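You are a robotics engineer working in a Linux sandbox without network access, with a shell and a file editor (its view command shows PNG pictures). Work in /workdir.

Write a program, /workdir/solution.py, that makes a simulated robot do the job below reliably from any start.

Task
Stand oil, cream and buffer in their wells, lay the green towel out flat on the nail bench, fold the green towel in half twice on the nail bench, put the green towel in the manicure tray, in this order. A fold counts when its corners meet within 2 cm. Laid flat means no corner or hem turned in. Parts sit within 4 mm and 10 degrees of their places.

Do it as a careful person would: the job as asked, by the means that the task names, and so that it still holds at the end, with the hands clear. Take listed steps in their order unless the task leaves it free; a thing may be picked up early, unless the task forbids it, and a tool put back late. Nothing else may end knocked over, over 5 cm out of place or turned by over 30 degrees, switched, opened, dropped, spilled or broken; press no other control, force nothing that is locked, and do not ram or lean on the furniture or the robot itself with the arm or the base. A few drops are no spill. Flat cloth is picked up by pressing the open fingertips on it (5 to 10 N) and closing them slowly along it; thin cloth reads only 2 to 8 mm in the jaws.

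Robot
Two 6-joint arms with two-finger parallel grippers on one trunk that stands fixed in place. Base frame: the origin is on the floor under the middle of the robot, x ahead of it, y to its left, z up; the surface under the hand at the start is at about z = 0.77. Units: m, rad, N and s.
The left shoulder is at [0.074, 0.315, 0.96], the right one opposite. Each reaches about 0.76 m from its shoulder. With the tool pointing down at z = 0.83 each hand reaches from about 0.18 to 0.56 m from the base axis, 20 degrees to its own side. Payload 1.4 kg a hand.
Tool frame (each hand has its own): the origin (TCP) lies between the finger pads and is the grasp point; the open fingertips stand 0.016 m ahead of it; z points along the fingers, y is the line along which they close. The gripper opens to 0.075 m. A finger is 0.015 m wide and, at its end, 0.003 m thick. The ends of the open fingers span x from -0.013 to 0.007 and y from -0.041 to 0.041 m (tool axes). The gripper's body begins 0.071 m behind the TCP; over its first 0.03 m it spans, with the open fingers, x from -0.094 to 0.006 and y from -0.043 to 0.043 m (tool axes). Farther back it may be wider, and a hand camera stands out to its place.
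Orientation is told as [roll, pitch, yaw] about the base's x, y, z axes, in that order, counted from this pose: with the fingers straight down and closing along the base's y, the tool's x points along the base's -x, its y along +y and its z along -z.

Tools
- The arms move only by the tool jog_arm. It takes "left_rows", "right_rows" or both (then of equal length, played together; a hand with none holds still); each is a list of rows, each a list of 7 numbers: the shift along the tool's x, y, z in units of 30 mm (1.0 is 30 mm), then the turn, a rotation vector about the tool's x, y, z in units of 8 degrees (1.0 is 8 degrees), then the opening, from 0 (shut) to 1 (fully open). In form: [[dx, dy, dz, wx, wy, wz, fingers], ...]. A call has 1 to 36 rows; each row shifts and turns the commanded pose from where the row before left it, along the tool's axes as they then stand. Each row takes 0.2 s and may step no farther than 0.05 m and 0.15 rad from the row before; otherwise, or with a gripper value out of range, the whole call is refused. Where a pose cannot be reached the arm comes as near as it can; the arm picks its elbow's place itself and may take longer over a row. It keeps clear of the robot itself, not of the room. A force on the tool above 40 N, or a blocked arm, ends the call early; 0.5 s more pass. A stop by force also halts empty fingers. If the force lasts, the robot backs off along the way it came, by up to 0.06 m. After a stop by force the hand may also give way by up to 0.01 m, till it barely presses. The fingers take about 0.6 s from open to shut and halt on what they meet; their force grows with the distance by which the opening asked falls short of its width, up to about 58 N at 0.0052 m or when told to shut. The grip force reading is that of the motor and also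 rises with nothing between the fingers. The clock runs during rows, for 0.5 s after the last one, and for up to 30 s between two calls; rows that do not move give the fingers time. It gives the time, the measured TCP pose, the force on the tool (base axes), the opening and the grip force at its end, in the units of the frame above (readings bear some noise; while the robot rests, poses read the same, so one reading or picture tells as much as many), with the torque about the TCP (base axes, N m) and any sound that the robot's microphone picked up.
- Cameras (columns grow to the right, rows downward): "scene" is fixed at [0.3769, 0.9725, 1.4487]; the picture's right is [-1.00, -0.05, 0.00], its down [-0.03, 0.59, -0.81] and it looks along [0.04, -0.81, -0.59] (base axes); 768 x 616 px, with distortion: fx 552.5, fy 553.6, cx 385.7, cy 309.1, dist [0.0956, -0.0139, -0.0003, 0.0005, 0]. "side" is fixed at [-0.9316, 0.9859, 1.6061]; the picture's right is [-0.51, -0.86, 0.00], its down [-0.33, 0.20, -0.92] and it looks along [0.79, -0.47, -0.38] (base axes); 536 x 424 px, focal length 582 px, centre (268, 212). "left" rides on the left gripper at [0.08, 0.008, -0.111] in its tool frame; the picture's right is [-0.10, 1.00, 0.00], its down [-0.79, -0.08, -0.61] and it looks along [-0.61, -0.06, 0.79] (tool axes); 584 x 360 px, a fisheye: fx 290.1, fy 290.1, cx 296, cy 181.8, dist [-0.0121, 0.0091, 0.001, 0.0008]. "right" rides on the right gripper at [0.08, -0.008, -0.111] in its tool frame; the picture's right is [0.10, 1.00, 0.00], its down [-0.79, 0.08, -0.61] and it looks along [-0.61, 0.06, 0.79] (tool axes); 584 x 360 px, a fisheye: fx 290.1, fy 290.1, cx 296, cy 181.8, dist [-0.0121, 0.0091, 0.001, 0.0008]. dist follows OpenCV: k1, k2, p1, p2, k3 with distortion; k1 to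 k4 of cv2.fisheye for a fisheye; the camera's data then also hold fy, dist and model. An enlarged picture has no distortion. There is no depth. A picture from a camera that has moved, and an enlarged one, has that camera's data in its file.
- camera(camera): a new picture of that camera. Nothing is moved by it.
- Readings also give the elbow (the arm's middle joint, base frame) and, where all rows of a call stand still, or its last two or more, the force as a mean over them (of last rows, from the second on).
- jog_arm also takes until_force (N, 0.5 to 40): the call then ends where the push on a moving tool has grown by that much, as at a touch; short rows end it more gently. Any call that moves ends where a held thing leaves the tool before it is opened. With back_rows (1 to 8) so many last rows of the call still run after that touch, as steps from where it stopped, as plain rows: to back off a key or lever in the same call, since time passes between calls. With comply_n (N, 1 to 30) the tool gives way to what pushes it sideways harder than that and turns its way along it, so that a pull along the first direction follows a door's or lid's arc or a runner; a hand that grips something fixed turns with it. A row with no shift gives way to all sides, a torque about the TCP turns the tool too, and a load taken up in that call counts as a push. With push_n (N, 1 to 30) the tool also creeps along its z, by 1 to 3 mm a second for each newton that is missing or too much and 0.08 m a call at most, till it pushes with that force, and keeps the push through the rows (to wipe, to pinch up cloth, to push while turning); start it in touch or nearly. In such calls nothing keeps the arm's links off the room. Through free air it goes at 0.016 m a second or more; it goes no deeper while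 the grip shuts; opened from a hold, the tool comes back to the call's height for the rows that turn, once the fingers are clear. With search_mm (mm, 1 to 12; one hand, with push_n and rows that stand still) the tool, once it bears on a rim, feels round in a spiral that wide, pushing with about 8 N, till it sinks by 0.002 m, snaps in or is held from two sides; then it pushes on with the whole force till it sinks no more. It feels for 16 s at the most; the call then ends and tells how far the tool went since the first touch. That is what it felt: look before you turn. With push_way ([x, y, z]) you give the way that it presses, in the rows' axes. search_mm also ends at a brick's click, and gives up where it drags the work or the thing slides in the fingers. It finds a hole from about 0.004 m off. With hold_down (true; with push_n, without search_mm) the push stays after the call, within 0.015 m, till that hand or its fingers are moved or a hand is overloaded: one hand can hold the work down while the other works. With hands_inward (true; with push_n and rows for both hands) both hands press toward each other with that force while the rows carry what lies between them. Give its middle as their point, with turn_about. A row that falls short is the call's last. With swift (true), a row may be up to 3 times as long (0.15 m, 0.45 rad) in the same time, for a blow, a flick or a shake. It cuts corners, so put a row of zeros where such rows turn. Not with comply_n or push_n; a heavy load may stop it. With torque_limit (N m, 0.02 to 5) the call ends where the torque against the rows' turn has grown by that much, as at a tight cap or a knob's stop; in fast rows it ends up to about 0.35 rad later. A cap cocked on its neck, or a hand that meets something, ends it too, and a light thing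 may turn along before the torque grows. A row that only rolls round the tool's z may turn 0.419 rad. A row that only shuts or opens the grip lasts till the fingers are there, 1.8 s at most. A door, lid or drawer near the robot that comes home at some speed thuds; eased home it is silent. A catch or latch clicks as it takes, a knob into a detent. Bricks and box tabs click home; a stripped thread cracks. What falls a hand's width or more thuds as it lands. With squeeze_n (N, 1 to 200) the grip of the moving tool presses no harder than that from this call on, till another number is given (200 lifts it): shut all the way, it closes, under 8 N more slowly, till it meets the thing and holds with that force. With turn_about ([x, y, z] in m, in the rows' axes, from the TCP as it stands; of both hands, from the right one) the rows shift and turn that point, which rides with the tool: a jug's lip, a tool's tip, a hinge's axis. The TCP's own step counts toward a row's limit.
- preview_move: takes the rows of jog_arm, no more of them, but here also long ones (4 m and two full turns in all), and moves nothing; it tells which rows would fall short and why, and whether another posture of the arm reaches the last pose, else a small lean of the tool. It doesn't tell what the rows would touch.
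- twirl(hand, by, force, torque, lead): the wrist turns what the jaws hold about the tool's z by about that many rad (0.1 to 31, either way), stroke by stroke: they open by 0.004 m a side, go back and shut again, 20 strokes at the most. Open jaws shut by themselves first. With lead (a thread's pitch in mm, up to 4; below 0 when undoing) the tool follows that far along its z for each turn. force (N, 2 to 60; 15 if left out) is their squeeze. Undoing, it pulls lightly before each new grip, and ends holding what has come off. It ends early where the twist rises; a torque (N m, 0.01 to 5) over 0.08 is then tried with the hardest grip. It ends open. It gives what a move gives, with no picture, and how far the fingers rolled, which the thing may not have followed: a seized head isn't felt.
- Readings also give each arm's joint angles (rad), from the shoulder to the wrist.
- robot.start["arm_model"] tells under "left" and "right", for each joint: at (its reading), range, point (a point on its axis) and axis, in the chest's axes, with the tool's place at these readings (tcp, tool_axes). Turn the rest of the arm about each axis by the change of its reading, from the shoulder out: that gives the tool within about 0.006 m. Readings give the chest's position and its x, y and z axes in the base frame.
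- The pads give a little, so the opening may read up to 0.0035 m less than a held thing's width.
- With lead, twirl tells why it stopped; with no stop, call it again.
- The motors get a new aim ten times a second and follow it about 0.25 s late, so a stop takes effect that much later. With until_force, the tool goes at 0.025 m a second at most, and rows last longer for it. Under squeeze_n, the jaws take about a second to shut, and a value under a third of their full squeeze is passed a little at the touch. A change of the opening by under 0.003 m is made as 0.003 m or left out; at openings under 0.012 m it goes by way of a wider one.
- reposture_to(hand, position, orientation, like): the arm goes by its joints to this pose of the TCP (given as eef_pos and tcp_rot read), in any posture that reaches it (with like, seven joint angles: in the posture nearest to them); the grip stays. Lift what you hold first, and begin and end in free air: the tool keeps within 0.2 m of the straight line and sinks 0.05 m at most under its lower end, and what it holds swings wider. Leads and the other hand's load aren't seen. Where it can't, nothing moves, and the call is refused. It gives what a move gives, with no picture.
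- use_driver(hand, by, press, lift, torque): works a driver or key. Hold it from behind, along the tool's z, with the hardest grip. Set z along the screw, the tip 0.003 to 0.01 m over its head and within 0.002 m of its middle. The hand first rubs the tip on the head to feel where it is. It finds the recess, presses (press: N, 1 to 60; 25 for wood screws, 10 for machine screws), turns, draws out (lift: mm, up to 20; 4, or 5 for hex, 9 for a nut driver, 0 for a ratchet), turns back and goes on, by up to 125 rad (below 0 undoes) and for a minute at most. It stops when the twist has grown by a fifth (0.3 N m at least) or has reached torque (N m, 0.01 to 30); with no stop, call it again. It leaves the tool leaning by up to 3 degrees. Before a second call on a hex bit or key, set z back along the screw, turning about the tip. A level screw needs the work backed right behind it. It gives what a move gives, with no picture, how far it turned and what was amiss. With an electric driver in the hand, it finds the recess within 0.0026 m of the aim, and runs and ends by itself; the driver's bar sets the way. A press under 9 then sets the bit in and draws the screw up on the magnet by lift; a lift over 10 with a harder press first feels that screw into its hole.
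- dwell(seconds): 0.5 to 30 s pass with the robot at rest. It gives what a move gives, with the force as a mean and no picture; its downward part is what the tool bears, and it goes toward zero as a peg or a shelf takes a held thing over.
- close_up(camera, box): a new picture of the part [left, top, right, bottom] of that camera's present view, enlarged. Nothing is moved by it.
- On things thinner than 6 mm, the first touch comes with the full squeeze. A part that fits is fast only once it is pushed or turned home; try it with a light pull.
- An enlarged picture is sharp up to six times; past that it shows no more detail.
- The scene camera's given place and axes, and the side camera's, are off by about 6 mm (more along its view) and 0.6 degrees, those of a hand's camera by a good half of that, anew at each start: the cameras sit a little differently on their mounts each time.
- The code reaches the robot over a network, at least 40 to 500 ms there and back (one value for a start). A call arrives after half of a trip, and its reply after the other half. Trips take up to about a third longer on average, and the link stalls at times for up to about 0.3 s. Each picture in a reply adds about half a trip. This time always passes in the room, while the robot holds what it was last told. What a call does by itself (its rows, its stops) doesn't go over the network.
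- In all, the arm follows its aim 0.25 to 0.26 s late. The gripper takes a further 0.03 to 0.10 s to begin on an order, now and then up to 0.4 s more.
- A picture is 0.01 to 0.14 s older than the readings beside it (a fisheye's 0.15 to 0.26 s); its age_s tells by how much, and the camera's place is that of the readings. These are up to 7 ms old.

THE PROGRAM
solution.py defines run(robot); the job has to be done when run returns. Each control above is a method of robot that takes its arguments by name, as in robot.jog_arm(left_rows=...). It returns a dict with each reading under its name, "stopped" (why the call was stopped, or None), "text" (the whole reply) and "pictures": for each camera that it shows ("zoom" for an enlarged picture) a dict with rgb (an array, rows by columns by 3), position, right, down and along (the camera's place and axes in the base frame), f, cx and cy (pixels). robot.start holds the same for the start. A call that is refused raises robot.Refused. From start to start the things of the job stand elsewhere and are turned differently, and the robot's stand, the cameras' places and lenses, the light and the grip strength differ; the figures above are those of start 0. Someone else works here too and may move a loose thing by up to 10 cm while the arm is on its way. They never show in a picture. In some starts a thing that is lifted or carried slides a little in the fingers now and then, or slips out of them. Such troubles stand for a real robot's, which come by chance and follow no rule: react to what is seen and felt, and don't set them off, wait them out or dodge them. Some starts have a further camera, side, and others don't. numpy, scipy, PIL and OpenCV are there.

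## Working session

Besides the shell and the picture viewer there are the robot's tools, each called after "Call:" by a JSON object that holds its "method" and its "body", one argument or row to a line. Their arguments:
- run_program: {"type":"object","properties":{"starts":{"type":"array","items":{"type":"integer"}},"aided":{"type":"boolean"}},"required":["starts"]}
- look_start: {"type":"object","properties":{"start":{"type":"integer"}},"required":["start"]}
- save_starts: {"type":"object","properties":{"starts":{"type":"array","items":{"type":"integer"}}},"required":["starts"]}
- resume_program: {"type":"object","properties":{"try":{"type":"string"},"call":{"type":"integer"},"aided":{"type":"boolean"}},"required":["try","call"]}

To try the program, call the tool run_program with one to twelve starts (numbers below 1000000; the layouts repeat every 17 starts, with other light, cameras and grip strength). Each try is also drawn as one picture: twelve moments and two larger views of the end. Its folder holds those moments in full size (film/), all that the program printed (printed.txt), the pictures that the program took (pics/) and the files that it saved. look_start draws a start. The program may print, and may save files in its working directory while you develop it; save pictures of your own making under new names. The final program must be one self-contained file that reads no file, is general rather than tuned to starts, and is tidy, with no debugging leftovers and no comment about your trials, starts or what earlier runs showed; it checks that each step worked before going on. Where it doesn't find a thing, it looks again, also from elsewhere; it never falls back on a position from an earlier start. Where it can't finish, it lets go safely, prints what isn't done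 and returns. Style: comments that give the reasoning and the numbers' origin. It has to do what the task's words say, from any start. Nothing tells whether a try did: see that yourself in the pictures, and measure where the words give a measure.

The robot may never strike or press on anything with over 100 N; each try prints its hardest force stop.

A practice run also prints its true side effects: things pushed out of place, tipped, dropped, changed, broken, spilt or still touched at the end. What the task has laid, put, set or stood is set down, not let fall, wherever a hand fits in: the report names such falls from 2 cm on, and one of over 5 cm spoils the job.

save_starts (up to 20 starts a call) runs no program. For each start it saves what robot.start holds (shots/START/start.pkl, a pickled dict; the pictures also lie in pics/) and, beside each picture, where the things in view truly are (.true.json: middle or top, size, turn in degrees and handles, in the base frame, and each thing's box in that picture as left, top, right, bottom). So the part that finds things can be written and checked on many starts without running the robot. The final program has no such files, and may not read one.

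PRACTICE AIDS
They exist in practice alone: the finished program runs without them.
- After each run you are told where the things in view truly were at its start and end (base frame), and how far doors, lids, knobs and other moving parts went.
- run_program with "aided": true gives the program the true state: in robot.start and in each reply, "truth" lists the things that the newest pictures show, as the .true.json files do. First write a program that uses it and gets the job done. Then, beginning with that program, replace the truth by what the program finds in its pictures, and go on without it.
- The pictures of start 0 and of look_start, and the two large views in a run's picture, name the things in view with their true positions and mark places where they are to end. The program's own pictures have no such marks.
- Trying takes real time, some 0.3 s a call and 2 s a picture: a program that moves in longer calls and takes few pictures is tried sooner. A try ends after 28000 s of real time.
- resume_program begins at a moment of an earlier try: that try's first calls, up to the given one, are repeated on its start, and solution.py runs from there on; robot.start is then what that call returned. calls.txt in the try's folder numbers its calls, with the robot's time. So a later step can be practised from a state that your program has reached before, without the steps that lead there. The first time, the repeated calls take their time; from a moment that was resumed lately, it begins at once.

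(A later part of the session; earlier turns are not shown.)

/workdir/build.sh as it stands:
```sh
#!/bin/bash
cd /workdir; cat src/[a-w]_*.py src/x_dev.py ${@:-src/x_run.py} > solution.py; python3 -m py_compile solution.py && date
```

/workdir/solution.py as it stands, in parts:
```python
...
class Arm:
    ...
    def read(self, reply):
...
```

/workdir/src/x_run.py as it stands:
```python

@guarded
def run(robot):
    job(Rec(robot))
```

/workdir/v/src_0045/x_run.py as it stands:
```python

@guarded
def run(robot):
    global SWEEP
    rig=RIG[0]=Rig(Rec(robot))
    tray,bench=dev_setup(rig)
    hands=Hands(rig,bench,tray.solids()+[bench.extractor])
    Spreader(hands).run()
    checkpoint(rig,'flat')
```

```bash
cd /workdir && cat src/g_items.py src/g_bench.py
```

```text
# ------------------------------------------------------------------------------------ oil, cream and buffer

def tint(view, colours):
    """An image that is above zero on these colours. Thresholds lie halfway to the tray's nearest other colour."""
    r, g, b = np.moveaxis(blurred(view.rgb, 0.8) + 8, -1, 0)
    images = {"pink": lambda: np.minimum((r - g) / (r + g) - 0.08, 1.5 * (b - g) / (b + g) + 0.02),
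              "teal": lambda: 0.6 * (np.minimum(b, g) - r) / (np.minimum(b, g) + r) - 0.12,
              "amber": lambda: np.minimum((r - 1.55 * g) / (r + g + 60), (g - b) / (g + b) - 0.1),
              "white": lambda: np.minimum((b - r) / (b + r) + 0.14, 0.12 - abs(r - g) / (r + g))}
    image = np.max([images[colour]() for colour in colours.split()], 0)
    return np.where(view.hidden(surely=True), np.nan, 2 * np.clip(image, -0.3, 0.3)).astype(np.float32)


def prism(radius, low, high, sides=32):
    angles = (np.arange(sides) + 0.5) * 2 * np.pi / sides
    return np.array([at(radius * way(a), z) for a in angles for z in (low, high)])


def outline(view, points):
    """Places 2 mm apart on the outline of a convex shape, and the way into the shape at each, in the picture."""
    uv = view.project(points)
    hull = cv2.convexHull(uv.astype(np.float32), returnPoints=False)[:, 0]
    places, inward = [], []
    for i, j in zip(hull, np.roll(hull, -1)):
        count = max(int(dist(points[i], points[j]) / 0.002), 1)
        places.extend(points[i] + ((np.arange(count) + 0.5) / count)[:, None] * (points[j] - points[i]))
        inward.extend([way(heading(uv[j] - uv[i]) + np.pi / 2)] * count)
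    return np.array(places), np.array(inward)


class Item:
    """A thing that goes into a well. Its parts are convex shapes of known colours, measured in enlarged pictures."""

    def __init__(self, name, width, height, hold, parts, square=False):
        self.name, self.width, self.height, self.parts, self.square = name, width, height, parts, square
        self.hold = hold    # height of the TCP over the foot: the fingertips stay 5 mm or more above the well's rim
        self.foot, self.yaw = None, 0.0

    def solid(self):
        if self.square:
            return Solid(self.foot, self.foot[2] + self.height, [self.width / 2] * 2, self.yaw)
        return Solid(self.foot, self.foot[2] + self.height, radius=self.width / 2)

    def search(self, views, tray, bench):
        """The foot at which the parts cover most of their colours: in the tray, or on the bench round it."""
        xy = Plan((bench.edge, tray.p[1] - 0.26), (bench.edge + 0.32, tray.p[1] + 0.26), 0.004).xy.reshape(-1, 2)
        feet = np.c_[xy, tray.level(xy)][np.isfinite(tray.level(xy))]
        cover = 1.0
        for view, (colours, shape) in itertools.product(views, self.parts):
            # The colour has to fill the outline, and must end at it; a thing in front only weakens the first test.
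            middle, image = shape.mean(0), np.clip(np.nan_to_num(tint(view, colours)) * 10, 0, 1)
            spokes = outline(view, tray.p + shape)[0][::3] - tray.p - middle
            core, inside, outside = (
                sample(image, view.project(feet[:, None] + middle + points)).mean(1)
                for points in (spokes / 2, spokes - 0.002 * unit(spokes), spokes + 0.004 * unit(spokes)))
            cover = cover * np.maximum(core / 2 + inside - 1.5 * outside, 0.05)
        return feet[np.argmax(cover)]

    def fit(self, views, foot, axes, loose=False, sunk=0.0):
        """Move the shape till its outline fits the pictures. Returns its foot, its axes and the share that fits.

        It stays upright on its level unless it is loose, as in the fingers; so much of it may be sunk in a well.
        """
        pairs = [(k, view, tint(view, colours), np.maximum(shape, [-1, -1, sunk]))
                 for k, view in enumerate(views) for colours, shape in self.parts]
        # How far it may be off in shift and turn. Blur and shade also swell each outline a little, and shift it up,
        # down and in depth; sideways they act alike on both edges, so that direction is the one to trust.
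        sizes = np.r_[0.01, 0.01, 0.004 * loose, [0.01 * loose] * 2, 0.3 * self.square,
                      [0.0007 * loose, 0.002 * loose] * len(views), [0.0002] * len(pairs)]
        x = np.zeros(len(sizes))
        placed = lambda x: (foot + (x * sizes)[:3], rot_vec((x * sizes)[3:6]) @ axes)
        for reach in (6, 4, 2, 1.2):    # mm
            p, R = placed(x)
            matches = []
            for k, view, image, shape in pairs:
                pixel = 1000 * dist(view.p, p) / view.f[0]
                places, inward = outline(view, p + shape @ R.T)
                edge, weight = match_edges(image, view.project(places), inward, max(reach / pixel, 2))
                matches.append((k, view, (places - p) @ R, edge, inward * pixel, weight))
            weights, scale = np.concatenate([match[-1] for match in matches]), 0.25 * reach + 0.1

            def misses(x):
                (p, R), (shifts, swells) = placed(x), np.split((x * sizes)[6:], [2 * len(views)])
                return np.concatenate([
                    np.sum((view.project(p + shifts[2 * k] * UP + shifts[2 * k + 1] * unit(p - view.p) + own @ R.T) - edge)
                           * inward, 1) - 1000 * swell for (k, view, own, edge, inward, _), swell in zip(matches, swells)])

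            robust = lambda r: np.sign(r) * scale * np.sqrt(np.log1p((r / scale) ** 2))
            x = least_squares(lambda x: np.r_[weights * robust(misses(x)), x], x, max_nfev=15).x
        self.swell = (x * sizes)[6:]  #DEV
        return placed(x) + (np.mean((weights > 0.3) & (abs(misses(x)) < 0.8)),)

    def locate(self, views, tray, bench, near=None):
        """Find the item standing upright in some pictures, near a place or anywhere. Returns whether it was found."""
        guesses = [(near, 0.0)] if near is not None else [(self.search(views, tray, bench), 0.0),
                                                          (tray.well(self.name), Tray.DEPTH)]
        yaws = self.yaw + np.radians([0, 30, 60] if self.square else [0])
        fits = [(*self.fit(views, foot, rot_z(yaw), sunk=sunk), sunk) for foot, sunk in guesses for yaw in yaws]
        # Chance edges fit a quarter of an outline at the most; in a well, where less of it shows, there are none.
        margins = [share - (0.25 if sunk else 0.3) for _, _, share, sunk in fits]
        foot, axes = fits[np.argmax(margins)][:2]
        self.share = fits[np.argmax(margins)][2]  #DEV
        if max(margins) > 0:
            self.foot, self.yaw = foot, heading(axes[:, 0])
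        return max(margins) > 0


def items():
    return [Item("oil", 0.030, 0.082, 0.038, [("amber", prism(0.015, 0.001, 0.047)),
                                              ("white", prism(0.0063, 0.066, 0.08, 12))]),
            Item("cream", 0.047, 0.046, 0.037, [("teal", prism(0.0228, 0.035, 0.0457)),
                                                ("white teal", prism(0.023, 0.0015, 0.0455))]),
            Item("buffer", 0.025, 0.090, 0.05, [("pink", prism(0.0172, 0.0003, 0.0897, 4))], square=True)]


class Stander:
    """Stands the items in their wells, with the left hand."""

    SPARE = 0.024   # how much wider than an item the fingers are opened

    def __init__(self, rig, tray, bench):
        self.rig, self.arm, self.tray, self.bench, self.items = rig, rig.left, tray, bench, items()

    def seated(self, item):
        return dist(item.foot, self.tray.well(item.name)) < 0.004

    def survey(self):
        """Find the tray and the items. One may hide another, so the scene camera and the hand's work together."""
        missing = self.items
        for dy, yaw in ((0.0, 0.0), (-0.1, 0.7), (0.1, -0.5)):
            self.tray, view = track_tray(self.rig, self.tray)
            self.rig.travel({self.arm: self.arm.view_of(self.tray.p[:2] + [-0.03, dy], yaw)}, rest=2)
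            views = [view, self.look(self.arm)]
            missing = [item for item in missing if not item.locate(views, self.tray, self.bench)]
            log('survey', [(i.name, round(i.share, 2), off_item(i)) for i in self.items])
            if not missing:
                return
        raise Trouble("the %s is nowhere to be seen standing" % missing[0].name)

    def look(self, arm, at_points=None):
        """A picture whose camera is placed by the tray's edges in it, which is finer than the arm's readings."""
        view = self.rig.look(arm, at_points)
        fitted = copy.copy(view)
        count = search_camera(fitted, self.tray, 0.02 if arm else 0.004, 0.004)[0]
        log('  look', arm and arm.name, count, mm(view.on_level(fitted.project(self.tray.p), Tray.TOP) - self.tray.p))
        return fitted if count >= 40 else view

    @staticmethod
    def pose(item, foot, yaw, lean, back=0.0):
        """The tool's pose on an item, or drawn back from it along a line from which the camera sees all of it."""
        return foot + item.hold * UP - back * aim(yaw, lean / 2)[:, 2], aim(yaw, lean)

    def plan(self, item):
        """The lean, the yaws for taking and setting, and the lift, that keep the hand clearest of the other items."""
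        arm, well = self.arm, self.tray.well(item.name)
        others = [other.solid() for other in self.items if other is not item]
        options = []
        for lean in np.radians(np.arange(0, 46, 5)):
            ends = []
            for foot, faces in ((item.foot, item.yaw), (well, self.tray.yaw)):
                yaws = wrap(faces + np.arange(4) * np.pi / 2) if item.square else np.radians(np.arange(-70, 71, 10))
                found = []
                for yaw in yaws:
                    poses = [self.pose(item, foot, yaw, lean, back) for back in (0, 0.03, 0.09)]
                    if min(arm.room(*pose) for pose in poses) > 0.02:
                        clear = min(clearance(hand_points(*pose, item.width + self.SPARE), others) for pose in poses)
                        # More than 18 mm of room gains nothing; then the straighter wrist wins.
                        found.append((min(clear, 0.018) - 0.004 * abs(wrap(yaw - arm.outward(foot))), yaw))
                ends.append(max(found, default=(-1.0, 0.0)))
            options.append((min(ends)[0] + 0.2 * max(ends)[0] - 0.006 * lean, lean, ends[0][1], ends[1][1]))
        score, lean, take, put = max(options)
        if score < 0:
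            raise Lost("the hand has no room round the %s" % item.name)
        # Carried low, a thing that slips has not far to fall.
        for lift in Tray.DEPTH + np.array([0.008, 0.02, 0.035, 0.05, 0.07, 0.09]):
            stops = [(item.foot + t * (well - item.foot) + lift * UP, take + t * (put - take)) for t in np.linspace(0, 1, 12)]
            points = [np.vstack([hand_points(*self.pose(item, foot, yaw, lean), item.width), foot + prism(0.6 * item.width, 0, 0)])
                      for foot, yaw in stops[1:-1]]
            if clearance(np.vstack(points), others) > 0.01:
                break
        log('plan', item.name, 'score', mm(score), np.round(np.degrees([lean, take, put])), 'lift', mm(lift))
        return lean, take, put, lift

    def hold_at(self, foot, axes):
        """Note where the item in the fingers is, in the tool's axes."""
        p, R = self.arm.pose()
        self.held = R.T @ (foot - p), R.T @ axes

    def held_place(self):
        p, R = self.arm.pose()
        return p + R @ self.held[0], R @ self.held[1]

    def holding(self, foot, yaw):
        """The tool's pose that brings the held item upright to this place."""
        R = rot_z(yaw) @ self.held[1].T
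        return foot - R @ self.held[0], R

    def stand(self, item):
        """One attempt at bringing an item from where it stands into its well."""
        rig, arm = self.rig, self.arm
        lean, take, put, lift = self.plan(item)
        foot, well = item.foot, self.tray.well(item.name)
        pose = lambda back=0.0: {arm: self.pose(item, foot, take, lean, back)}
        arm.grip = min((item.width + self.SPARE) / 0.075, 1.0)
        rig.travel(pose(0.09), rest=2)
        # Someone may have moved it while the arm was on its way.
        if not any(item.locate([rig.look(*eye)], self.tray, self.bench, foot) and dist(item.foot, foot) < 0.006
                   for eye in ((arm,), (None, self.tray.box(0.07, 0.1)))):
            raise Lost("the %s is not where it was" % item.name)
        log(' again', round(item.share, 2), mm(item.foot - foot), off_item(item))
        rig.move(pose(0.02), speed=0.12)
        rig.settle(pose(), 0.002)
        rig.fingers({arm: 0.0}, squeeze_n=40)
        try:
            # The fingers centre the item between them; across them it stays where it stood.
            p, R = arm.pose()
            self.hold_at(foot + R[:, 1] * np.dot(p - item.hold * UP - foot, R[:, 1]), rot_z(take))
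            self.taken = self.held[1]
            self.check(item)
            raised = self.holding(foot + lift * UP, take)
            stopped = rig.move({arm: [raised, self.holding(well + lift * UP, put)]}, speed=0.1)
            self.check(item)
            if stopped or not self.insert(item, put):
                # On the rim it would topple, so it goes back to where it stood.
                rig.move({arm: [self.holding(at(self.held_place()[0], well[2] + lift), put),
                                self.holding(foot + lift * UP, take), self.holding(foot, take)]}, speed=0.1)
        finally:
            rig.fingers({arm: min((item.width + self.SPARE) / 0.075, 1.0)}, rows=3, squeeze_n=200)
            p, R = arm.pose()
            rig.move({arm: (p - 0.09 * aim(arm.yaw(), lean / 2)[:, 2], R)}, speed=0.1)

    def check(self, item):
        if abs(self.arm.gap - item.width) > 0.006:
            raise Lost("the %s is not in the fingers" % item.name)

    def sight(self, item):
        """See where the held item is: the hand's camera fixes it across the fingers, the scene camera along them."""
        views = [self.look(self.arm), self.look(None, self.tray.box(0.01, 0.06))]
        foot, axes, share = item.fit(views, self.held_place()[0], self.arm.pose()[1] @ self.taken, loose=True)
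        log(' sight', round(share, 2), 'moved', mm(foot - self.held_place()[0]), np.round(np.degrees(vec_of(axes @ self.held_place()[1].T)), 1), 'at', mm(foot - self.tray.well(item.name)), 'true', true_foot(item) is not None and mm(true_foot(item) - foot), 'swell', mm(item.swell), keep_sight(item, views, *self.held_place(), self.tray))
        if share > 0.15:
            self.hold_at(foot, axes)

    def line_up(self, goal):
        """Bring the held foot just above a place, on the arc by which the shoulder alone would lower it there."""
        arm = self.arm
        for _ in range(14):
            foot, J = self.held_place()[0], arm.chain.jacobian(arm.q + arm.offset)[:, :3]
            levers = J[:3] + np.cross(J[3:].T, foot - arm.pose()[0]).T
            steps = np.linalg.solve(levers, goal - foot)
            # Turret and elbow set where the arc meets the rim's level; the shoulder only keeps 4 mm above it.
            across = np.linalg.norm(levers - np.outer(levers[:, 1], levers[2] / levers[2, 1]), axis=0)
            steps[1] += 0.004 / levers[2, 1]
            far = abs(steps) * [across[0], abs(levers[2, 1]), across[2]] > [0.0003, 0.002, 0.0004]
            if not far.any():
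                break
            self.rig.inch(arm, np.r_[far * (0.5 * steps + 0.15 * arm.PLAY[:3] * np.sign(steps)), 0, 0, 0])
        log('  lined', _, mm(steps * [across[0], abs(levers[2, 1]), across[2]]))

    def insert(self, item, yaw):
        """Lower the held item into its well, which leaves it less than a millimetre all round."""
        rig, arm, well = self.rig, self.arm, self.tray.well(item.name)
        depth = lambda: Tray.TOP - self.held_place()[0][2]
        # Should it land on the rim, it is lifted and tried a millimetre aside. Sliding would drag the tray along.
        for attempt, aside in enumerate([(0, 0), (0, 0), (1, 0), (-1, 0), (0, 0), (0, 1), (0, -1), (2, 0), (-2, 0)]):
            if attempt in (0, 1, 4):
                self.sight(item)
            if attempt == 0 or np.linalg.norm(vec_of(self.held_place()[1] @ rot_z(-yaw))) > 0.035:
                rig.settle({arm: self.holding(well + (Tray.DEPTH + 0.006) * UP, yaw)}, 0.0012, 3)
            self.line_up(well + at(0.001 * np.array(aside), Tray.DEPTH - 0.0005))
            stalls = 0
            while depth() < 0.004 and stalls < 2:
                before = depth()
                rig.inch(arm, np.array([0, 0.011, 0, 0, 0, 0]))
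                self.check(item)
                stalls += (1 if before > -0.002 else 0.5) * (depth() < before + 0.001)
            log(' probe', aside, mm(self.held_place()[0] - well), np.round(np.degrees(vec_of(self.held_place()[1] @ rot_z(-yaw))), 1), arm.force)
            p, R = arm.pose()
            if depth() > 0.004:
                rig.move({arm: (p - (Tray.DEPTH - depth()) * UP, R)}, speed=0.03, free=False)
                log(' bottom', mm(self.held_place()[0] - well), arm.force)
                if depth() > 0.008:
                    return True
            rig.move({arm: (at(p, p[2] + depth() + 0.006), R)}, speed=0.05)
        return False

    def run(self):
        self.survey()
        for item in self.items:
            for _ in range(5):
                if self.seated(item):
                    break
                try:
                    self.stand(item)
                except Lost as lost:
                    log('lost:', lost)
                self.survey()
            if not self.seated(item):
                raise Trouble("the %s does not stand in its well" % item.name)


class Bench:
    """The free stretch of bench to the right of the tray.

    A place on it is given as u from the front edge, v to the left of its middle and h above it.
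    """

    def __init__(self, views, tray):
        plan = Plan(tray.p[:2] - [0.3, 0.9], tray.p[:2] + [0.3, 0.1], 0.002)
        xs, ys = plan.xy[:, 0, 0], plan.xy[0, :, 1]
        self.tray_side = tray_side = tray.box(0)[:, 1].min()
        beside = (ys < tray_side - 0.02) & (ys > tray_side - 0.3)
        # The bench is a warmer colour than the floor and all that stands on it. Each camera has its own cast,
        # so warmth is counted in units of what that camera sees beside the tray.
        maps = []
        for view in views:
            r, _, b = np.moveaxis(blurred(view.rgb, 1.0), -1, 0)
            warmth = plan.draw(view, np.where(view.hidden(), np.float32("nan"), (r - b) / (r + b + 20)), BENCH_Z, np.nan)
            patch = warmth[abs(xs - tray.p[0] - 0.03) < 0.13][:, beside]
            if np.isfinite(patch).mean() > 0.1:
                maps.append(warmth / np.nanmedian(patch))
        maps = np.array(maps)
        rise = np.nansum(np.clip(maps[:, 3:] - maps[:, :-3], -0.3, 0.3)[:, :, beside], axis=(0, 2))
        self.edge = xs[np.argmax(rise * (xs[3:] < tray.p[0] - 0.1))] + 1.5 * plan.step
        # A tall thing hides bench from some cameras only, so a spot is bare if any of them sees it bare.
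        bare = np.nan_to_num(maps).max(0) > 0.72
        taken = lambda near, far: bare[(xs > self.edge + near) & (xs < self.edge + far)].mean(0) < 0.4
        right = ys[taken(0.26, 0.32) & (ys < tray_side - 0.1)].max(initial=ys[0])
        self.middle = min((right + tray_side) / 2, right + 0.24)
        # The blurriest picture sets each border, about 1 cm inside the mirror's foot.
        self.mirror_end = ys[taken(0.335, 0.385) & (ys > self.middle)].min(initial=ys[-1]) - 0.02
        # The dust extractor is 75 mm high, and its knob reaches to 0.22 m from the edge.
        self.extractor = Solid([self.edge + 0.33, right - 0.15], BENCH_Z + 0.075, (0.11, 0.153))

    def place(self, u, v, h=0.0):
        return np.array([self.edge + u, self.middle + v, BENCH_Z + h])
```

```bash
cd /workdir && cat > undef.py <<'E'
"""crude undefined-name and unused check"""
import ast,sys,builtins,symtable,re
src=open(sys.argv[1] if len(sys.argv)>1 else 'solution.py').read()
top=symtable.symtable(src,'s','exec'); g={s.get_name() for s in top.get_symbols() if s.is_assigned() or s.is_imported() or s.is_namespace()}
def walk(t):
    for s in t.get_symbols():
        if s.is_global() and s.is_referenced() and s.get_name() not in g and not hasattr(builtins,s.get_name()): print('undefined',s.get_name(),'in',t.get_name(),t.get_lineno())
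    for c in t.get_children(): walk(c)
walk(top)
tree=ast.parse(src)
defined={n.name for n in ast.walk(tree) if isinstance(n,(ast.FunctionDef,ast.ClassDef))}
stored={n.attr for n in ast.walk(tree) if isinstance(n,ast.Attribute) and isinstance(n.ctx,ast.Store)}
for c in ast.walk(tree):
    if isinstance(c,ast.ClassDef):
        for n in c.body:
            if isinstance(n,ast.Assign):
                for t in n.targets: stored|={x.id for x in ast.walk(t) if isinstance(x,ast.Name)}
for n in ast.walk(tree):
    if isinstance(n,ast.Attribute) and isinstance(n.ctx,ast.Load) and n.attr not in defined|stored:
        b=ast.unparse(n.value)
        if re.fullmatch(r'(self|rig|arm|hands|tray|bench|cloth|item|view|stander|Tray|Hands|Spreader|self\.(rig|hands|tray|bench|arm)|near|left|right)',b): print('attr?',b,n.attr,n.lineno)
if len(sys.argv)>2:
    used={n.attr for n in ast.walk(tree) if isinstance(n,ast.Attribute) and isinstance(n.ctx,ast.Load)}|{n.id for n in ast.walk(tree) if isinstance(n,ast.Name) and isinstance(n.ctx,ast.Load)}
    print('unused',sorted((defined|stored|g)-used-{'__init__','run'}))
    def loc(t):
        if t.get_type()=='function':
            free=set()
            def fr(x):
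                for c in x.get_children(): free.update(c.get_frees() if c.get_type()=='function' else ()); fr(c)
            fr(t)
            u=[s.get_name() for s in t.get_symbols() if s.is_local() and not s.is_referenced() and s.get_name() not in free and s.get_name() not in('_','.0','self')]
            if u: print('unused local',t.get_name(),t.get_lineno(),u)
        for c in t.get_children(): loc(c)
    loc(top)
E
python3 undef.py solution.py; (python3 fake.py fold 2 3 4 5 6 7 9 > /tmp/f1.txt 2>&1 &  python3 fake.py fold 10 11 12 13 15 16 > /tmp/f2.txt 2>&1; wait; cat /tmp/f1.txt /tmp/f2.txt | cut -c1-250)
```

```text
attr? bench __dict__ 2131
attr? bench __dict__ 2137
attr? bench __dict__ 2141
start 2 in True  lean [[0, 24], [14, 48], [25, 26]] ['lean 0.33 [ 0.32 -0.26 -0.91] 15.6 69.7', 'lean 0.00 [ 0.   -0.28 -0.96] 15.6 69.7']  tray (16, 'l', [0.13, 0.43, 0.02])  time 119
start 3 in True  lean [[0, 30], [22, 50], [33, 34]] ['lean 0.53 [ 0.5  -0.25 -0.83] 15.6 69.7', 'lean 0.00 [-0.   -0.28 -0.96] 15.6 69.0']  tray (16, 'l', [0.13, 0.43, 0.02])  time 117
start 4 in True  lean [[0, 24], [14, 48], [25, 26]] ['lean 0.33 [ 0.33 -0.24 -0.91] 15.6 70.5', 'lean 0.00 [ 0.01 -0.28 -0.96] 15.6 69.0']  tray (16, 'r', [0.13, 0.16, 0.02])  time 116
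start 5 in True  lean [[0, 24], [14, 47], [25, 26]] ['lean 0.33 [ 0.32 -0.26 -0.91] 15.6 69.7', 'lean 0.00 [ 0.   -0.28 -0.96] 15.6 69.0']  tray (17, 'l', [0.13, 0.43, 0.02])  time 119
start 6 in True  lean [[0, 24], [14, 48], [25, 26]] ['lean 0.33 [ 0.32 -0.26 -0.91] 15.6 69.7', 'lean 0.00 [ 0.   -0.28 -0.96] 15.6 69.7']  tray (16, 'l', [0.13, 0.42, 0.02])  time 119
start 7 in True  lean [[0, 24], [14, 47], [25, 26]] ['lean 0.33 [ 0.31 -0.27 -0.91] 15.6 69.7', 'lean 0.00 [-0.01 -0.28 -0.96] 15.6 69.0']  tray (16, 'l', [0.12, 0.42, 0.02])  time 118
start 9 in True  lean [[0, 30], [22, 50], [33, 34]] ['lean 0.53 [ 0.5  -0.24 -0.83] 15.6 69.7', 'lean 0.00 [ 0.   -0.28 -0.96] 15.6 69.7']  tray (16, 'l', [0.13, 0.43, 0.02])  time 117
start 10 in True  lean [[0, 35], [28, 52], [39, 40]] ['lean 0.65 [ 0.61 -0.21 -0.77] 15.6 69.7', 'lean 0.00 [ 0.03 -0.28 -0.96] 15.5 69.0']  tray (15, 'l', [0.12, 0.42, 0.02])  time 118
start 11 in True  lean [[0, 34], [22, 50], [33, 34]] ['lean 0.53 [ 0.5  -0.24 -0.83] 15.6 69.7', 'lean 0.00 [ 0.   -0.28 -0.96] 15.6 69.7']  tray (15, 'l', [0.13, 0.42, 0.02])  time 118
start 12 in True  lean [[0, 34], [22, 50], [33, 34]] ['lean 0.53 [ 0.5  -0.24 -0.83] 15.6 69.7', 'lean 0.00 [ 0.02 -0.28 -0.96] 15.5 69.7']  tray (15, 'l', [0.12, 0.43, 0.02])  time 120
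start 13 in True  lean [[0, 34], [22, 50], [33, 34]] ['lean 0.53 [ 0.5  -0.24 -0.83] 15.6 69.7', 'lean 0.00 [ 0.02 -0.28 -0.96] 15.5 69.7']  tray (15, 'l', [0.12, 0.43, 0.02])  time 119
start 15 in True  lean [[0, 15], [14, 48], [18, 19]] ['lean 0.12 [ 0.12 -0.27 -0.95] 15.6 69.7', 'lean 0.00 [ 0.   -0.28 -0.96] 15.6 69.7']  tray (16, 'l', [0.13, 0.43, 0.02])  time 114
start 16 in True  lean [[0, 29], [22, 50], [33, 34]] ['lean 0.53 [ 0.5  -0.25 -0.83] 15.6 69.7', 'lean 0.00 [-0.   -0.28 -0.96] 15.6 69.0']  tray (14, 'r', [0.13, 0.16, 0.02])  time 118
```

```bash
cd /workdir && cat src/d_view.py src/e_tray.py src/f_cal.py; cat lg.py tv.py big.py sv.py
```

```text
# ------------------------------------------------------------------------------------------- pictures

class View:
    """A picture with its camera: p is the camera's place, the columns of R are its right, down and along."""

    def __init__(self, picture):
        self.picture, self.rgb = picture, picture["rgb"]
        self.p = np.array(picture["position"], float)
        self.R = Rotation.from_matrix(np.array([picture[k] for k in ("right", "down", "along")]).T).as_matrix()
        self.f = np.array([picture["f"], picture.get("fy", picture["f"])])
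        self.c = np.array([picture["cx"], picture["cy"]])
        self.model, self.k = picture.get("model"), picture.get("dist")

    def copy(self):
        return View(self.picture)

    def pixels(self, c):
        """Pixels of points given in the camera's own axes."""
        k = self.k
        if self.model == "fisheye":
            r = np.hypot(c[..., 0], c[..., 1]) + 1e-12
            t = np.arctan2(r, c[..., 2])
            t2 = t * t
            xy = c[..., :2] * (t * (1 + t2 * (k[0] + t2 * (k[1] + t2 * (k[2] + t2 * k[3])))) / r)[..., None]
        else:
            xy = c[..., :2] / np.maximum(c[..., 2:], 1e-6)
            if self.model == "radial":
                x, y = xy[..., 0], xy[..., 1]
                r2 = np.minimum(x * x + y * y, 2.0)
                g = 1 + r2 * (k[0] + r2 * (k[1] + r2 * k[4]))
                xy = np.stack([x * g + 2 * k[2] * x * y + k[3] * (r2 + 2 * x * x),
                               y * g + k[2] * (r2 + 2 * y * y) + 2 * k[3] * x * y], -1)
        return xy * self.f + self.c

    def project(self, points):
        return self.pixels((np.asarray(points, float) - self.p) @ self.R)

    def rays(self, uv):
        """Unit directions, in base axes, of the rays through pixels."""
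        goal = (np.asarray(uv, float) - self.c) / self.f
        xy = goal.copy()
        for _ in range(8):
            if self.model == "fisheye":
                t = np.linalg.norm(xy, axis=-1, keepdims=True)
                c = np.concatenate([unit(xy) * np.sin(t), np.cos(t)], -1)
            else:
                c = np.concatenate([xy, np.ones_like(xy[..., :1])], -1)
            xy = xy + goal - (self.pixels(c) - self.c) / self.f
        return unit(c) @ self.R.T

    def on_level(self, uv, z):
        """Where the rays through pixels meet the level z."""
        d = self.rays(uv)
        return self.p + d * (z - self.p[2]) / d[..., 2:]

    def sees(self, points, border=0):
        uv, size = self.project(points), np.array(self.rgb.shape[1::-1])
        return np.all((uv >= border) & (uv <= size - 1 - border), axis=-1)

    def hidden(self, surely=False):
        """The pixels that a hand may cover, or surely does, or that lie outside a fisheye's circle."""
        mask = np.zeros(self.rgb.shape[:2], np.uint8)
        for (p, R), gap in self.hands:
            for block in hand_blocks(gap):
                c = (p + block @ R.T - self.p) @ self.R
                if c[:, 2].min() > 0.01:
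                    cv2.fillConvexPoly(mask, cv2.convexHull(np.clip(self.pixels(c), -5e3, 5e3).astype(np.int32)), 1)
        # The blocks are a few pixels off; what is as dark as the hand and close to them belongs to it too.
        grown = lambda image, size: cv2.dilate(image.astype(np.uint8), np.ones((size, size), np.uint8)) > 0
        red = blurred(self.rgb, 1.0)[..., 0]
        dark = (np.ptp(blurred(self.rgb, 1.0), axis=-1) < 0.25 * red + 4) & (red < 0.5 * np.percentile(red, 80))
        mask = grown(dark & grown(mask, 9), 3) if surely else grown(mask, 7) | grown(dark & grown(mask, 31), 7)
        if self.model == "fisheye":
            rows, columns = np.indices(mask.shape)
            mask |= np.hypot(columns - self.c[0], rows - self.c[1]) > self.f[0]
        return mask


def sample(image, uv, outside=0.0):
    """Bilinear values of an image at an array of pixels."""
    uv = np.clip(uv, -1e4, 1e4).astype(np.float32)
    shape, count = uv.shape[:-1], uv[..., 0].size
    flat = np.concatenate([uv.reshape(-1, 2), np.zeros((-count % 1024, 2), np.float32)]).reshape(-1, 1024, 2)
    values = cv2.remap(image, flat, None, cv2.INTER_LINEAR, borderMode=cv2.BORDER_CONSTANT,
                       borderValue=(outside,) * 4)
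    return values.reshape((-1,) + image.shape[2:])[:count].reshape(shape + image.shape[2:])


def blurred(image, sigma):
    return cv2.GaussianBlur(image.astype(np.float32), (0, 0), sigma)


class Plan:
    """A grid on a level, for maps as seen from above: rows run along x, columns along y."""

    def __init__(self, low, high, step):
        self.low, self.step = np.array(low, float), step
        self.xy = np.stack(np.meshgrid(np.arange(low[0], high[0], step), np.arange(low[1], high[1], step),
                                       indexing="ij"), -1)
        self.shape = self.xy.shape[:2]

    def points(self, z):
        return np.concatenate([self.xy, np.full(self.shape + (1,), z)], -1)

    def draw(self, view, image, z, outside=0.0):
        return sample(image, view.project(self.points(z)), outside)

    def place(self, cells):
        """Base x, y of cells given as (row, column)."""
        return self.low + np.asarray(cells, float) * self.step

    def value(self, image, xy, outside=0.0):
        return sample(image.astype(np.float32), ((np.asarray(xy)[..., :2] - self.low) / self.step)[..., ::-1], outside)


# ----------------------------------------------------------------------------------------------- tray

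class Tray:
    """The manicure tray: its place, and the edges of its top face, measured in enlarged pictures.

    Its own x runs along the row of wells, its y from the open part to the wells; z = 0 is the top face.
    """

    TOP, FLOOR = BENCH_Z + 0.022, BENCH_Z + 0.006
    DEPTH = TOP - FLOOR
    HALF = np.array([0.136, 0.138])
    OPEN_MIDDLE, OPEN_HALF = np.array([0.0, -0.030]), np.array([0.130, 0.102])
    WELLS = {"oil": (-0.085, 0.105), "cream": (0.0, 0.105), "buffer": (0.085, 0.105)}
    WELL_HALF = {"oil": 0.0157, "cream": 0.0237, "buffer": 0.0132}

    def __init__(self, xy, yaw):
        self.p, self.yaw = at(xy, self.TOP), yaw
        self.R = rot_z(yaw)

    def to_base(self, own):
        own = np.asarray(own, float)
        return self.p + (at(own, 0) if own.shape == (2,) else own) @ self.R.T

    def to_own(self, xy):
        return (np.asarray(xy)[..., :2] - self.p[:2]) @ self.R[:2, :2]

    def box(self, margin, height=0.0):
        return self.to_base([[sx * (self.HALF[0] + margin), sy * (self.HALF[1] + margin), z]
                             for sx in (-1, 1) for sy in (-1, 1) for z in (0, height)])

    def well(self, name):
        return at(self.to_base(self.WELLS[name]), self.FLOOR)

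    def level(self, xy):
        """The height at which a thing would stand at these places: NaN on the rims, where nothing can."""
        own = self.to_own(xy)
        block = (abs(own[:, 0]) < self.HALF[0]) & (abs(own[:, 1] - 0.105) < 0.025)
        return np.select([np.all(abs(own - self.OPEN_MIDDLE) < self.OPEN_HALF - 0.008, 1), block,
                          np.any(abs(own) > self.HALF + 0.008, 1)], [self.FLOOR, self.TOP, BENCH_Z], np.nan)

    def solids(self):
        """The three rims and the block with the wells."""
        (x, y), back = self.HALF, self.OPEN_MIDDLE[1] + self.OPEN_HALF[1]
        parts = [((x - 0.003, 0), (0.003, y)), ((0.003 - x, 0), (0.003, y)), ((0, 0.003 - y), (x, 0.003)),
                 ((0, (back + y) / 2), (x, (y - back) / 2))]
        return [Solid(self.to_base(middle), self.TOP, half, self.yaw) for middle, half in parts]

    @classmethod
    def edges(cls):
        """Points on the top face's edges, and at each the direction into the face."""
        points, inward = [], []

        def rectangle(middle, half, sign, step):
            for axis, end in itertools.product((0, 1), (-1, 1)):
                normal = np.eye(2)[axis] * end
                for s in np.arange(-half[1 - axis] + step, half[1 - axis] - step / 2, step):
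                    points.append(np.asarray(middle) + normal * half[axis] + np.eye(2)[1 - axis] * s)
                    inward.append(sign * normal)

        rectangle((0, 0), cls.HALF, -1, 0.005)
        rectangle(cls.OPEN_MIDDLE, cls.OPEN_HALF, 1, 0.005)
        rectangle(cls.WELLS["buffer"], [cls.WELL_HALF["buffer"]] * 2, 1, 0.002)
        for name in ("oil", "cream"):
            for angle in np.arange(0, 2 * np.pi, 0.002 / cls.WELL_HALF[name]):
                points.append(cls.WELLS[name] + cls.WELL_HALF[name] * way(angle))
                inward.append(way(angle))
        return tuple(np.c_[np.array(a), np.zeros(len(a))] for a in (points, inward))


TRAY_EDGE, TRAY_INWARD = Tray.edges()


def paleness(view, sigma):
    """High on the tray's top face, which is brighter than its walls and less red than the bench; NaN off wood."""
    r, g, b = np.moveaxis(blurred(view.rgb, sigma) + 8, -1, 0)
    wood = (r > 1.04 * b) & (g > 0.98 * b) & (r > 0.95 * g) & (r > 50)
    return np.where(wood, 2 * np.log(g) - np.log(r), np.nan).astype(np.float32)


def edge_support(inside, outside):
    """How well pairs of samples on the two sides of the model's edges agree with it, from 0 to 1."""
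    return np.nansum(np.clip(inside - outside, -0.15, 0.25), -1) / (0.25 * inside.shape[-1])


def search_tray(view):
    """The best place for the tray anywhere on the bench, to about 2 mm and 1 degree, and its support."""
    plan = Plan((0.1, -0.5), (0.95, 0.85), 0.002)
    image = plan.draw(view, paleness(view, 0.7), Tray.TOP, np.nan)
    # For each of 16 directions, a map of the step that an edge facing that way would have here.
    cells = np.stack(np.indices(plan.shape)[::-1], -1).astype(float)
    steps = [np.nan_to_num(np.clip(sample(image, cells + 1.3 * way(a)[::-1], np.nan)
                                   - sample(image, cells - 1.6 * way(a)[::-1], np.nan), -0.15, 0.25))
             for a in np.arange(16) * np.pi / 8]
    reach = 100
    rows, columns = plan.shape[0] - 2 * reach, plan.shape[1] - 2 * reach
    best = (-1.0, None)
    for yaw in np.radians(np.arange(0, 360, 2)):
        R = rot_z(yaw)
        total = np.zeros((rows, columns), np.float32)
        for point, inward in zip(TRAY_EDGE[::3] @ R.T, TRAY_INWARD[::3] @ R.T):
            i, j = np.round(point[:2] / plan.step).astype(int) + reach
            total += steps[int(round(heading(inward) / (np.pi / 8))) % 16][i:i + rows, j:j + columns]
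        cell = np.unravel_index(np.argmax(total), total.shape)
        if total[cell] > best[0]:
            best = total[cell], Tray(plan.place(np.add(cell, reach)), yaw)
    return best[1], best[0] / (0.25 * len(TRAY_EDGE[::3]))


def match_edges(image, uv, normal, reach):
    """Near each pixel, the place where the image rises most along its normal, and a weight for that rise."""
    offsets = np.arange(-reach - 1, reach + 1.01, 0.25)
    profile = sample(image, uv[:, None] + offsets[None, :, None] * normal[:, None], np.nan)
    rise, offsets = np.nan_to_num(profile[:, 8:] - profile[:, :-8]), offsets[4:-4]
    peak = np.zeros(rise.shape, bool)
    peak[:, 1:-1] = (rise[:, 1:-1] >= rise[:, :-2]) & (rise[:, 1:-1] > rise[:, 2:])
    best = np.argmax(peak * np.minimum(rise, 0.3) * np.exp(-0.5 * (offsets / reach) ** 2), 1)
    strength = (peak * rise)[np.arange(len(uv)), best] * np.isfinite(profile).all(1)
    return uv + offsets[best][:, None] * normal, np.minimum(strength / 0.15, 1) * (strength > 0.04)


def fit_camera(view, tray, reaches=(5, 3, 2, 2), turn=0.05, shift=0.02):
    """Move the camera till the tray's edges fit the picture, starting this far off at the most.

    Returns how many edge points fit, and the information matrix of the camera's turn and shift (base axes).
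    """
    image = paleness(view, 0.8)
    points, inward = tray.to_base(TRAY_EDGE), TRAY_INWARD @ tray.R.T
    for reach in reaches:
        uv = view.project(points)
        normal = unit(view.project(points + 1e-4 * np.cross(inward, UP)) - uv)[:, ::-1] * [1, -1]
        normal *= np.sign(np.sum(normal * (view.project(points + 1e-4 * inward) - uv), 1))[:, None]
        uv, weight = match_edges(image, uv, normal, reach)

        def misses(x):
            seen = view.pixels((points - view.p - x[3:]) @ (rot_vec(x[:3]) @ view.R))
            return np.r_[weight * np.sum((seen - uv) * normal, 1), 0.3 * x[:3] / turn, 0.3 * x[3:] / shift]

        fit = least_squares(misses, np.zeros(6), loss="cauchy", f_scale=0.15 * reach + 0.1,
                            x_scale=[1, 1, 1, 0.3, 0.3, 0.3], max_nfev=12)
        view.R, view.p = rot_vec(fit.x[:3]) @ view.R, view.p + fit.x[3:]
    good = (weight > 0) & (abs(fit.fun[:-6]) < 0.6 * weight)
    # Neighbouring points share their errors, so each counts as 1 px rather than the 0.3 px it scatters.
    return int(good.sum()), fit.jac[:-6].T @ fit.jac[:-6]


def search_camera(view, tray, turn, shift):
    """Fit a hand camera whose pose is still off by up to this turn and shift, from several first guesses."""
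    image = paleness(view, 1.5)
    pairs = [tray.to_base(TRAY_EDGE[::3] + d * TRAY_INWARD[::3]) for d in (0.0025, -0.003)]
    pivot = tray.p - view.p
    rng = np.random.default_rng(0)
    # A guess turns the view (which slides the picture) and swings the camera round the tray (which warps it).
    step = 0.003 / np.linalg.norm(pivot)
    grid = step * np.arange(-round(turn / step), round(turn / step) + 1)
    turns = rot_vec(np.array([[a, b, 0] for a in grid for b in grid]) @ view.R.T)
    guesses = []
    for k in range(24):
        swing = rot_vec(rng.normal(size=3) * turn / 3 * (k > 0))
        p = tray.p - swing @ pivot + unit(pivot) * rng.normal() * shift / 3 * (k > 0)
        axes = turns @ swing @ view.R
        support = edge_support(*[sample(image, view.pixels((points - p) @ axes), np.nan) for points in pairs])
        guesses.append((support.max(), p, axes[np.argmax(support)]))
    fits = []
    for _, view.p, view.R in sorted(guesses, key=lambda g: -g[0])[:4]:
        fits.append(fit_camera(view, tray) + (view.p, view.R))
    count, information, view.p, view.R = max(fits, key=lambda f: f[0])
    return count, information


# ---------------------------------------------------------------------------------------- calibration

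class Calibration:
    """Brings both arms and the scene camera into one frame, from what each camera sees of the tray."""

    # Expected sizes (rad, m). Arm: six joint offsets, shift, then turn and shift of the camera on its mount.
    ARM = [0.006, 0.008, 0.014, 0.04, 0.03, 0.03] + [0.012, 0.008, 0.005] + [0.006] * 3 + [0.003] * 3
    SCENE = [0.012] * 3 + [0.008] * 3
    TRAY = [0.1, 0.1, 0.1]

    def __init__(self, rig, tray):
        self.rig, self.first, self.tray = rig, tray, tray
        self.sizes = np.array(self.ARM * 2 + self.SCENE + self.TRAY)
        self.x = np.zeros(len(self.sizes))
        self.seen = []

    def apply(self, x):
        for arm, part in zip(self.rig.arms, (x[:15], x[15:30])):
            arm.offset, arm.shift, arm.mount_turn, arm.mount_shift = np.split(part, [6, 9, 12])
        self.rig.scene_turn, self.rig.scene_shift = x[30:33], x[33:36]
        self.tray = Tray(self.first.p[:2] + x[36:38], self.first.yaw + x[38])

    def look(self, arm, turn, shift):
        """Take a picture, from a camera that is off by so much at the most, and use it if it fits the others."""
        view = self.rig.look(arm, None if arm else self.tray.box(0.02, 0.09))
        count, information = search_camera(view, self.tray, turn, shift)
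        # What the joint model leaves unexplained from pose to pose: about 0.15 degrees and 0.7 mm.
        spread = np.linalg.inv(information + 1e-3 * np.eye(6)) + np.diag([0.0025] * 3 + [0.0007] * 3) ** 2
        self.seen.append((view, self.tray, view.p, view.R, np.linalg.cholesky(np.linalg.inv(spread)).T))
        fit = least_squares(lambda u: np.r_[self.misses(u * self.sizes).ravel(), u], self.x / self.sizes, max_nfev=8)
        # Sound pictures miss the joint fit by up to 4 of their standard deviations, wrong matches by 8 or more.
        worst = np.linalg.norm(self.misses(fit.x * self.sizes), axis=1).max()
        log(" cal", arm and arm.name, count, "worst %.1f" % worst)
        good = count >= 50 and worst < 5.5
        if good:
            self.x = fit.x * self.sizes
        else:
            self.seen.pop()
        self.apply(self.x)
        return good

    def misses(self, x):
        self.apply(x)
        parts = []
        for view, tray, p_seen, R_seen, weight in self.seen:
            p, R = self.rig.camera_pose(view)
            back = tray.R @ self.tray.R.T
            parts.append(weight @ np.r_[vec_of(back @ R @ R_seen.T), tray.p + back @ (p - self.tray.p) - p_seen])
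        return np.array(parts)


def find_tray(rig):
    """The tray and the picture it was found in: the scene camera's, or failing that the left hand's."""
    for arm in (None, rig.left, None):
        if arm:
            rig.travel({arm: (np.array([0.3, 0.3, 1.02]), aim(0.0, 0.3))}, rest=2)
        else:
            rig.park()
        view = rig.look(arm)
        tray, support = search_tray(view)
        log("tray", mm(tray.p), round(np.degrees(tray.yaw)), "support %.2f" % support)
        if support > 0.2:
            return tray, view
    raise Trouble("the manicure tray is not in sight")


def track_tray(rig, tray):
    """The tray as it stands now, and an enlarged picture of it and its surroundings from the scene camera."""
    for _ in range(3):
        rig.park()
        view = rig.look(None, tray.box(0.07, 0.1))
        given = copy.copy(view)
        count, _ = search_camera(view, tray, 0.012, 0.01)
        ends = given.on_level(view.project(tray.to_base([[-0.1, 0, 0], [0.1, 0, 0]])), Tray.TOP)
        now = Tray(ends.mean(0), heading(ends[1] - ends[0]))
        log(' tray', count, mm(now.p - tray.p), round(np.degrees(wrap(now.yaw - tray.yaw)), 2))
        if count >= 50 and np.abs(now.box(0) - tray.box(0)).max() < 0.002:
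            return tray, view
        tray = now if count >= 50 else find_tray(rig)[0]
    raise Trouble("the manicure tray cannot be made out")


def calibrate(rig):
    """Calibrate arms and cameras on the tray. Returns the tray and the pictures taken on the way."""
    # Each hand looks from three sides, so that the errors of its joints can be told apart; further places stand
    # by for pictures that do not fit. Given as x and y from the tray's middle, height, yaw and lean.
    stations = {rig.left: [(-0.04, 0.0, 0.97, 0, 12), (-0.04, -0.07, 0.96, 45, 15), (-0.08, -0.28, 0.95, 5, 15),
                           (-0.06, 0.04, 0.99, -25, 15), (-0.07, -0.14, 0.98, 25, 15)],
                rig.right: [(-0.03, -0.2, 0.96, 50, 15), (0.0, -0.22, 0.93, 15, 30), (-0.08, -0.3, 0.95, 75, 10),
                            (-0.06, -0.17, 0.98, 35, 20), (-0.05, -0.26, 0.97, 60, 20)]}
    for _ in range(3):
        tray, first = find_tray(rig)
        calibration, views = Calibration(rig, tray), [first]
        for arm in rig.arms:
            arm.fence = tray.p[:2] + [0.158, -0.25]     # until the mirror is seen: all that lies behind the tray
        rig.park()
        calibration.look(None, 0.015, 0.01)
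        for arm, places in stations.items():
            fitted = 0
            for dx, dy, z, yaw, least in places:
                p, yaw = at(tray.p[:2] + [dx, dy], z), np.radians(yaw)
                lean = arm.least_lean(p, yaw, np.radians(least), np.radians(least + 40))
                if fitted < 3 and lean is not None:
                    rig.travel({arm: (p, aim(yaw, lean))}, rest=2)
                    fitted += calibration.look(arm, *((0.06, 0.012) if fitted else (0.2, 0.03)))
            rig.park(arm)
        # The tray is the gauge, so it must have stood still: the scene camera has to agree with itself.
        views += [seen[0] for seen in calibration.seen]
        if calibration.look(None, 0.015, 0.01) and all(sum(v.arm is arm for v in views) >= 2 for arm in rig.arms):
            for view in views:
                view.p, view.R = rig.camera_pose(view)
            return calibration.tray, views
    raise Trouble("the cameras cannot be calibrated on the tray")
import sys,re,glob
def short(l):
    l=re.sub(r'np\.(float|int)64\((.*?)\)',r'\2',l.rstrip()); l=re.sub(r'array\((.*?)\)',r'\1',l)
    l=re.sub(r"\{'box.*",'',l)
    if not FULL: l=re.sub(r'\[\[.*?\]\] ','',l)
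    l=re.sub(r' +',' ',l); return l
FULL='-f' in sys.argv
a=[x for x in sys.argv[1:] if x!='-f']
pat=a[2] if len(a)>2 else '.'
for s in a[1].split(','):
  for f in sorted(glob.glob('runs/%s_start%s/log.txt'%(a[0],s))):
    print('==',f[5:-8])
    for l in open(f):
        if re.search(pat,l): l=short(l).split(' ',3 if l[0]==' ' else 2); print(l[1] if l[0]=='' else l[0],l[-1][:230])
"tv.py RUN start regex [step]: big top views of the bench's middle"
import sys,re
from sv import *
run,starts,pat=sys.argv[1:4]; ims=[]; step=float(sys.argv[4]) if len(sys.argv)>4 else 0.0007
for n in starts.split(','):
    for f in sorted(glob.glob(f'runs/{run}_start{n}/s[0-9]*.pkl')):
        if not re.search(pat,f.split('/')[-1]): continue
        v=load(f); t=v.d['towel']; C=np.array(t['own_corners'])@v.d['gauge'][0].T+v.d['gauge'][1]
        c=C.mean(0); P=S.Plan((C[:,0].min()-0.05,c[1]-0.27),(C[:,0].min()+0.30,c[1]+0.27),step)
        im=P.draw(v,v.rgb,0.776)[::-1,::-1].copy(); uv=(np.array(P.shape)-1-(C[:,:2]-P.low)/P.step)[:,::-1]
        for k,q in enumerate(uv): cv2.circle(im,(int(q[0]),int(q[1])),2,(255,0,0),-1); cv2.putText(im,str(k),(int(q[0])+3,int(q[1])+4),0,0.4,(255,0,0),1)
        cv2.putText(im,n+' '+f.split('/')[-1][:-4]+' '+v.d['cam'][0],(4,14),0,0.5,(255,255,0),1); ims.append(im)
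save(grid(ims,2 if step<0.001 else 3 if step<0.0013 else 4),'a.png'); print(len(ims))
"big.py cols width file...: raw pictures, larger"
import sys
from sv import *
ims=[]; W=int(sys.argv[2])
for pat in sys.argv[3:]:
  for f in sorted(glob.glob('runs/'+pat+'*.pkl')):
    v=load(f); t=v.d['towel']; z=W/v.rgb.shape[1]; im=cv2.resize(v.rgb,None,fx=z,fy=z,interpolation=cv2.INTER_AREA if z<1 else cv2.INTER_CUBIC)
    if t:
        C=np.array(t['own_corners'])@v.d['gauge'][0].T+v.d['gauge'][1]
        for k,q in enumerate(v.project(C)*z): cv2.putText(im,str(k),(int(q[0])-3,int(q[1])+4),0,0.4,(255,0,0),1)
    cv2.putText(im,f[5:-4],(4,14),0,0.45,(255,255,0),1); ims.append(im[:int(W*0.85)])
save(grid(ims,int(sys.argv[1])),'a.png'); print(len(ims))
import glob,pickle,numpy as np,cv2
from tools import *
import solution as S
def load(f):
    d=pickle.load(open(f,'rb')); v=S.View(d['pic']); v.p,v.R=d['p'],d['R']; v.hands=list(zip(d['poses'],d['gaps'])); v.d=d; return v
def top(v,low=(0.22,-0.42),high=(0.75,0.35),step=0.0015):
    plan=S.Plan(low,high,step); return plan,plan.draw(v,np.where(v.hidden()[...,None],0,v.rgb).astype(np.uint8),0.773)
def cloth_im(c,low=(0.22,-0.5),high=(0.8,0.35)):
    "top view of a Cloth: nearest camera's colours, unseen blue, outline red; up = +x, left = +y"
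    P=c.plan; im=np.zeros(P.shape+(3,),np.uint8); near=np.full(P.shape,np.inf)
    for v in c.views:
        ok=np.isfinite(P.draw(v,np.where(v.hidden(),np.float32('nan'),np.float32(0)),c.z,np.nan)); d=np.where(ok,np.linalg.norm(P.xy-v.p[:2],axis=-1),np.inf)
        im[d<near]=P.draw(v,v.rgb,c.z)[d<near]; near=np.minimum(near,d)
    im[c.unseen]=(0,0,90); ij=np.round((c.outline-P.low)/P.step).astype(int); im[ij[:,0],ij[:,1]]=(255,0,0)
    a=((np.array(low)-P.low)/P.step).astype(int); b=((np.array(high)-P.low)/P.step).astype(int)
    return im[a[0]:b[0],a[1]:b[1]][::-1,::-1].copy()
```

```bash
cd /workdir && ./build.sh; df -h /workdir | tail -1; ls runs | tail -3
```

```text
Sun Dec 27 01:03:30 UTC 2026
/dev/vda        252G  4.3G   77G   6% /
033_start12
034_start12
035_start12
```

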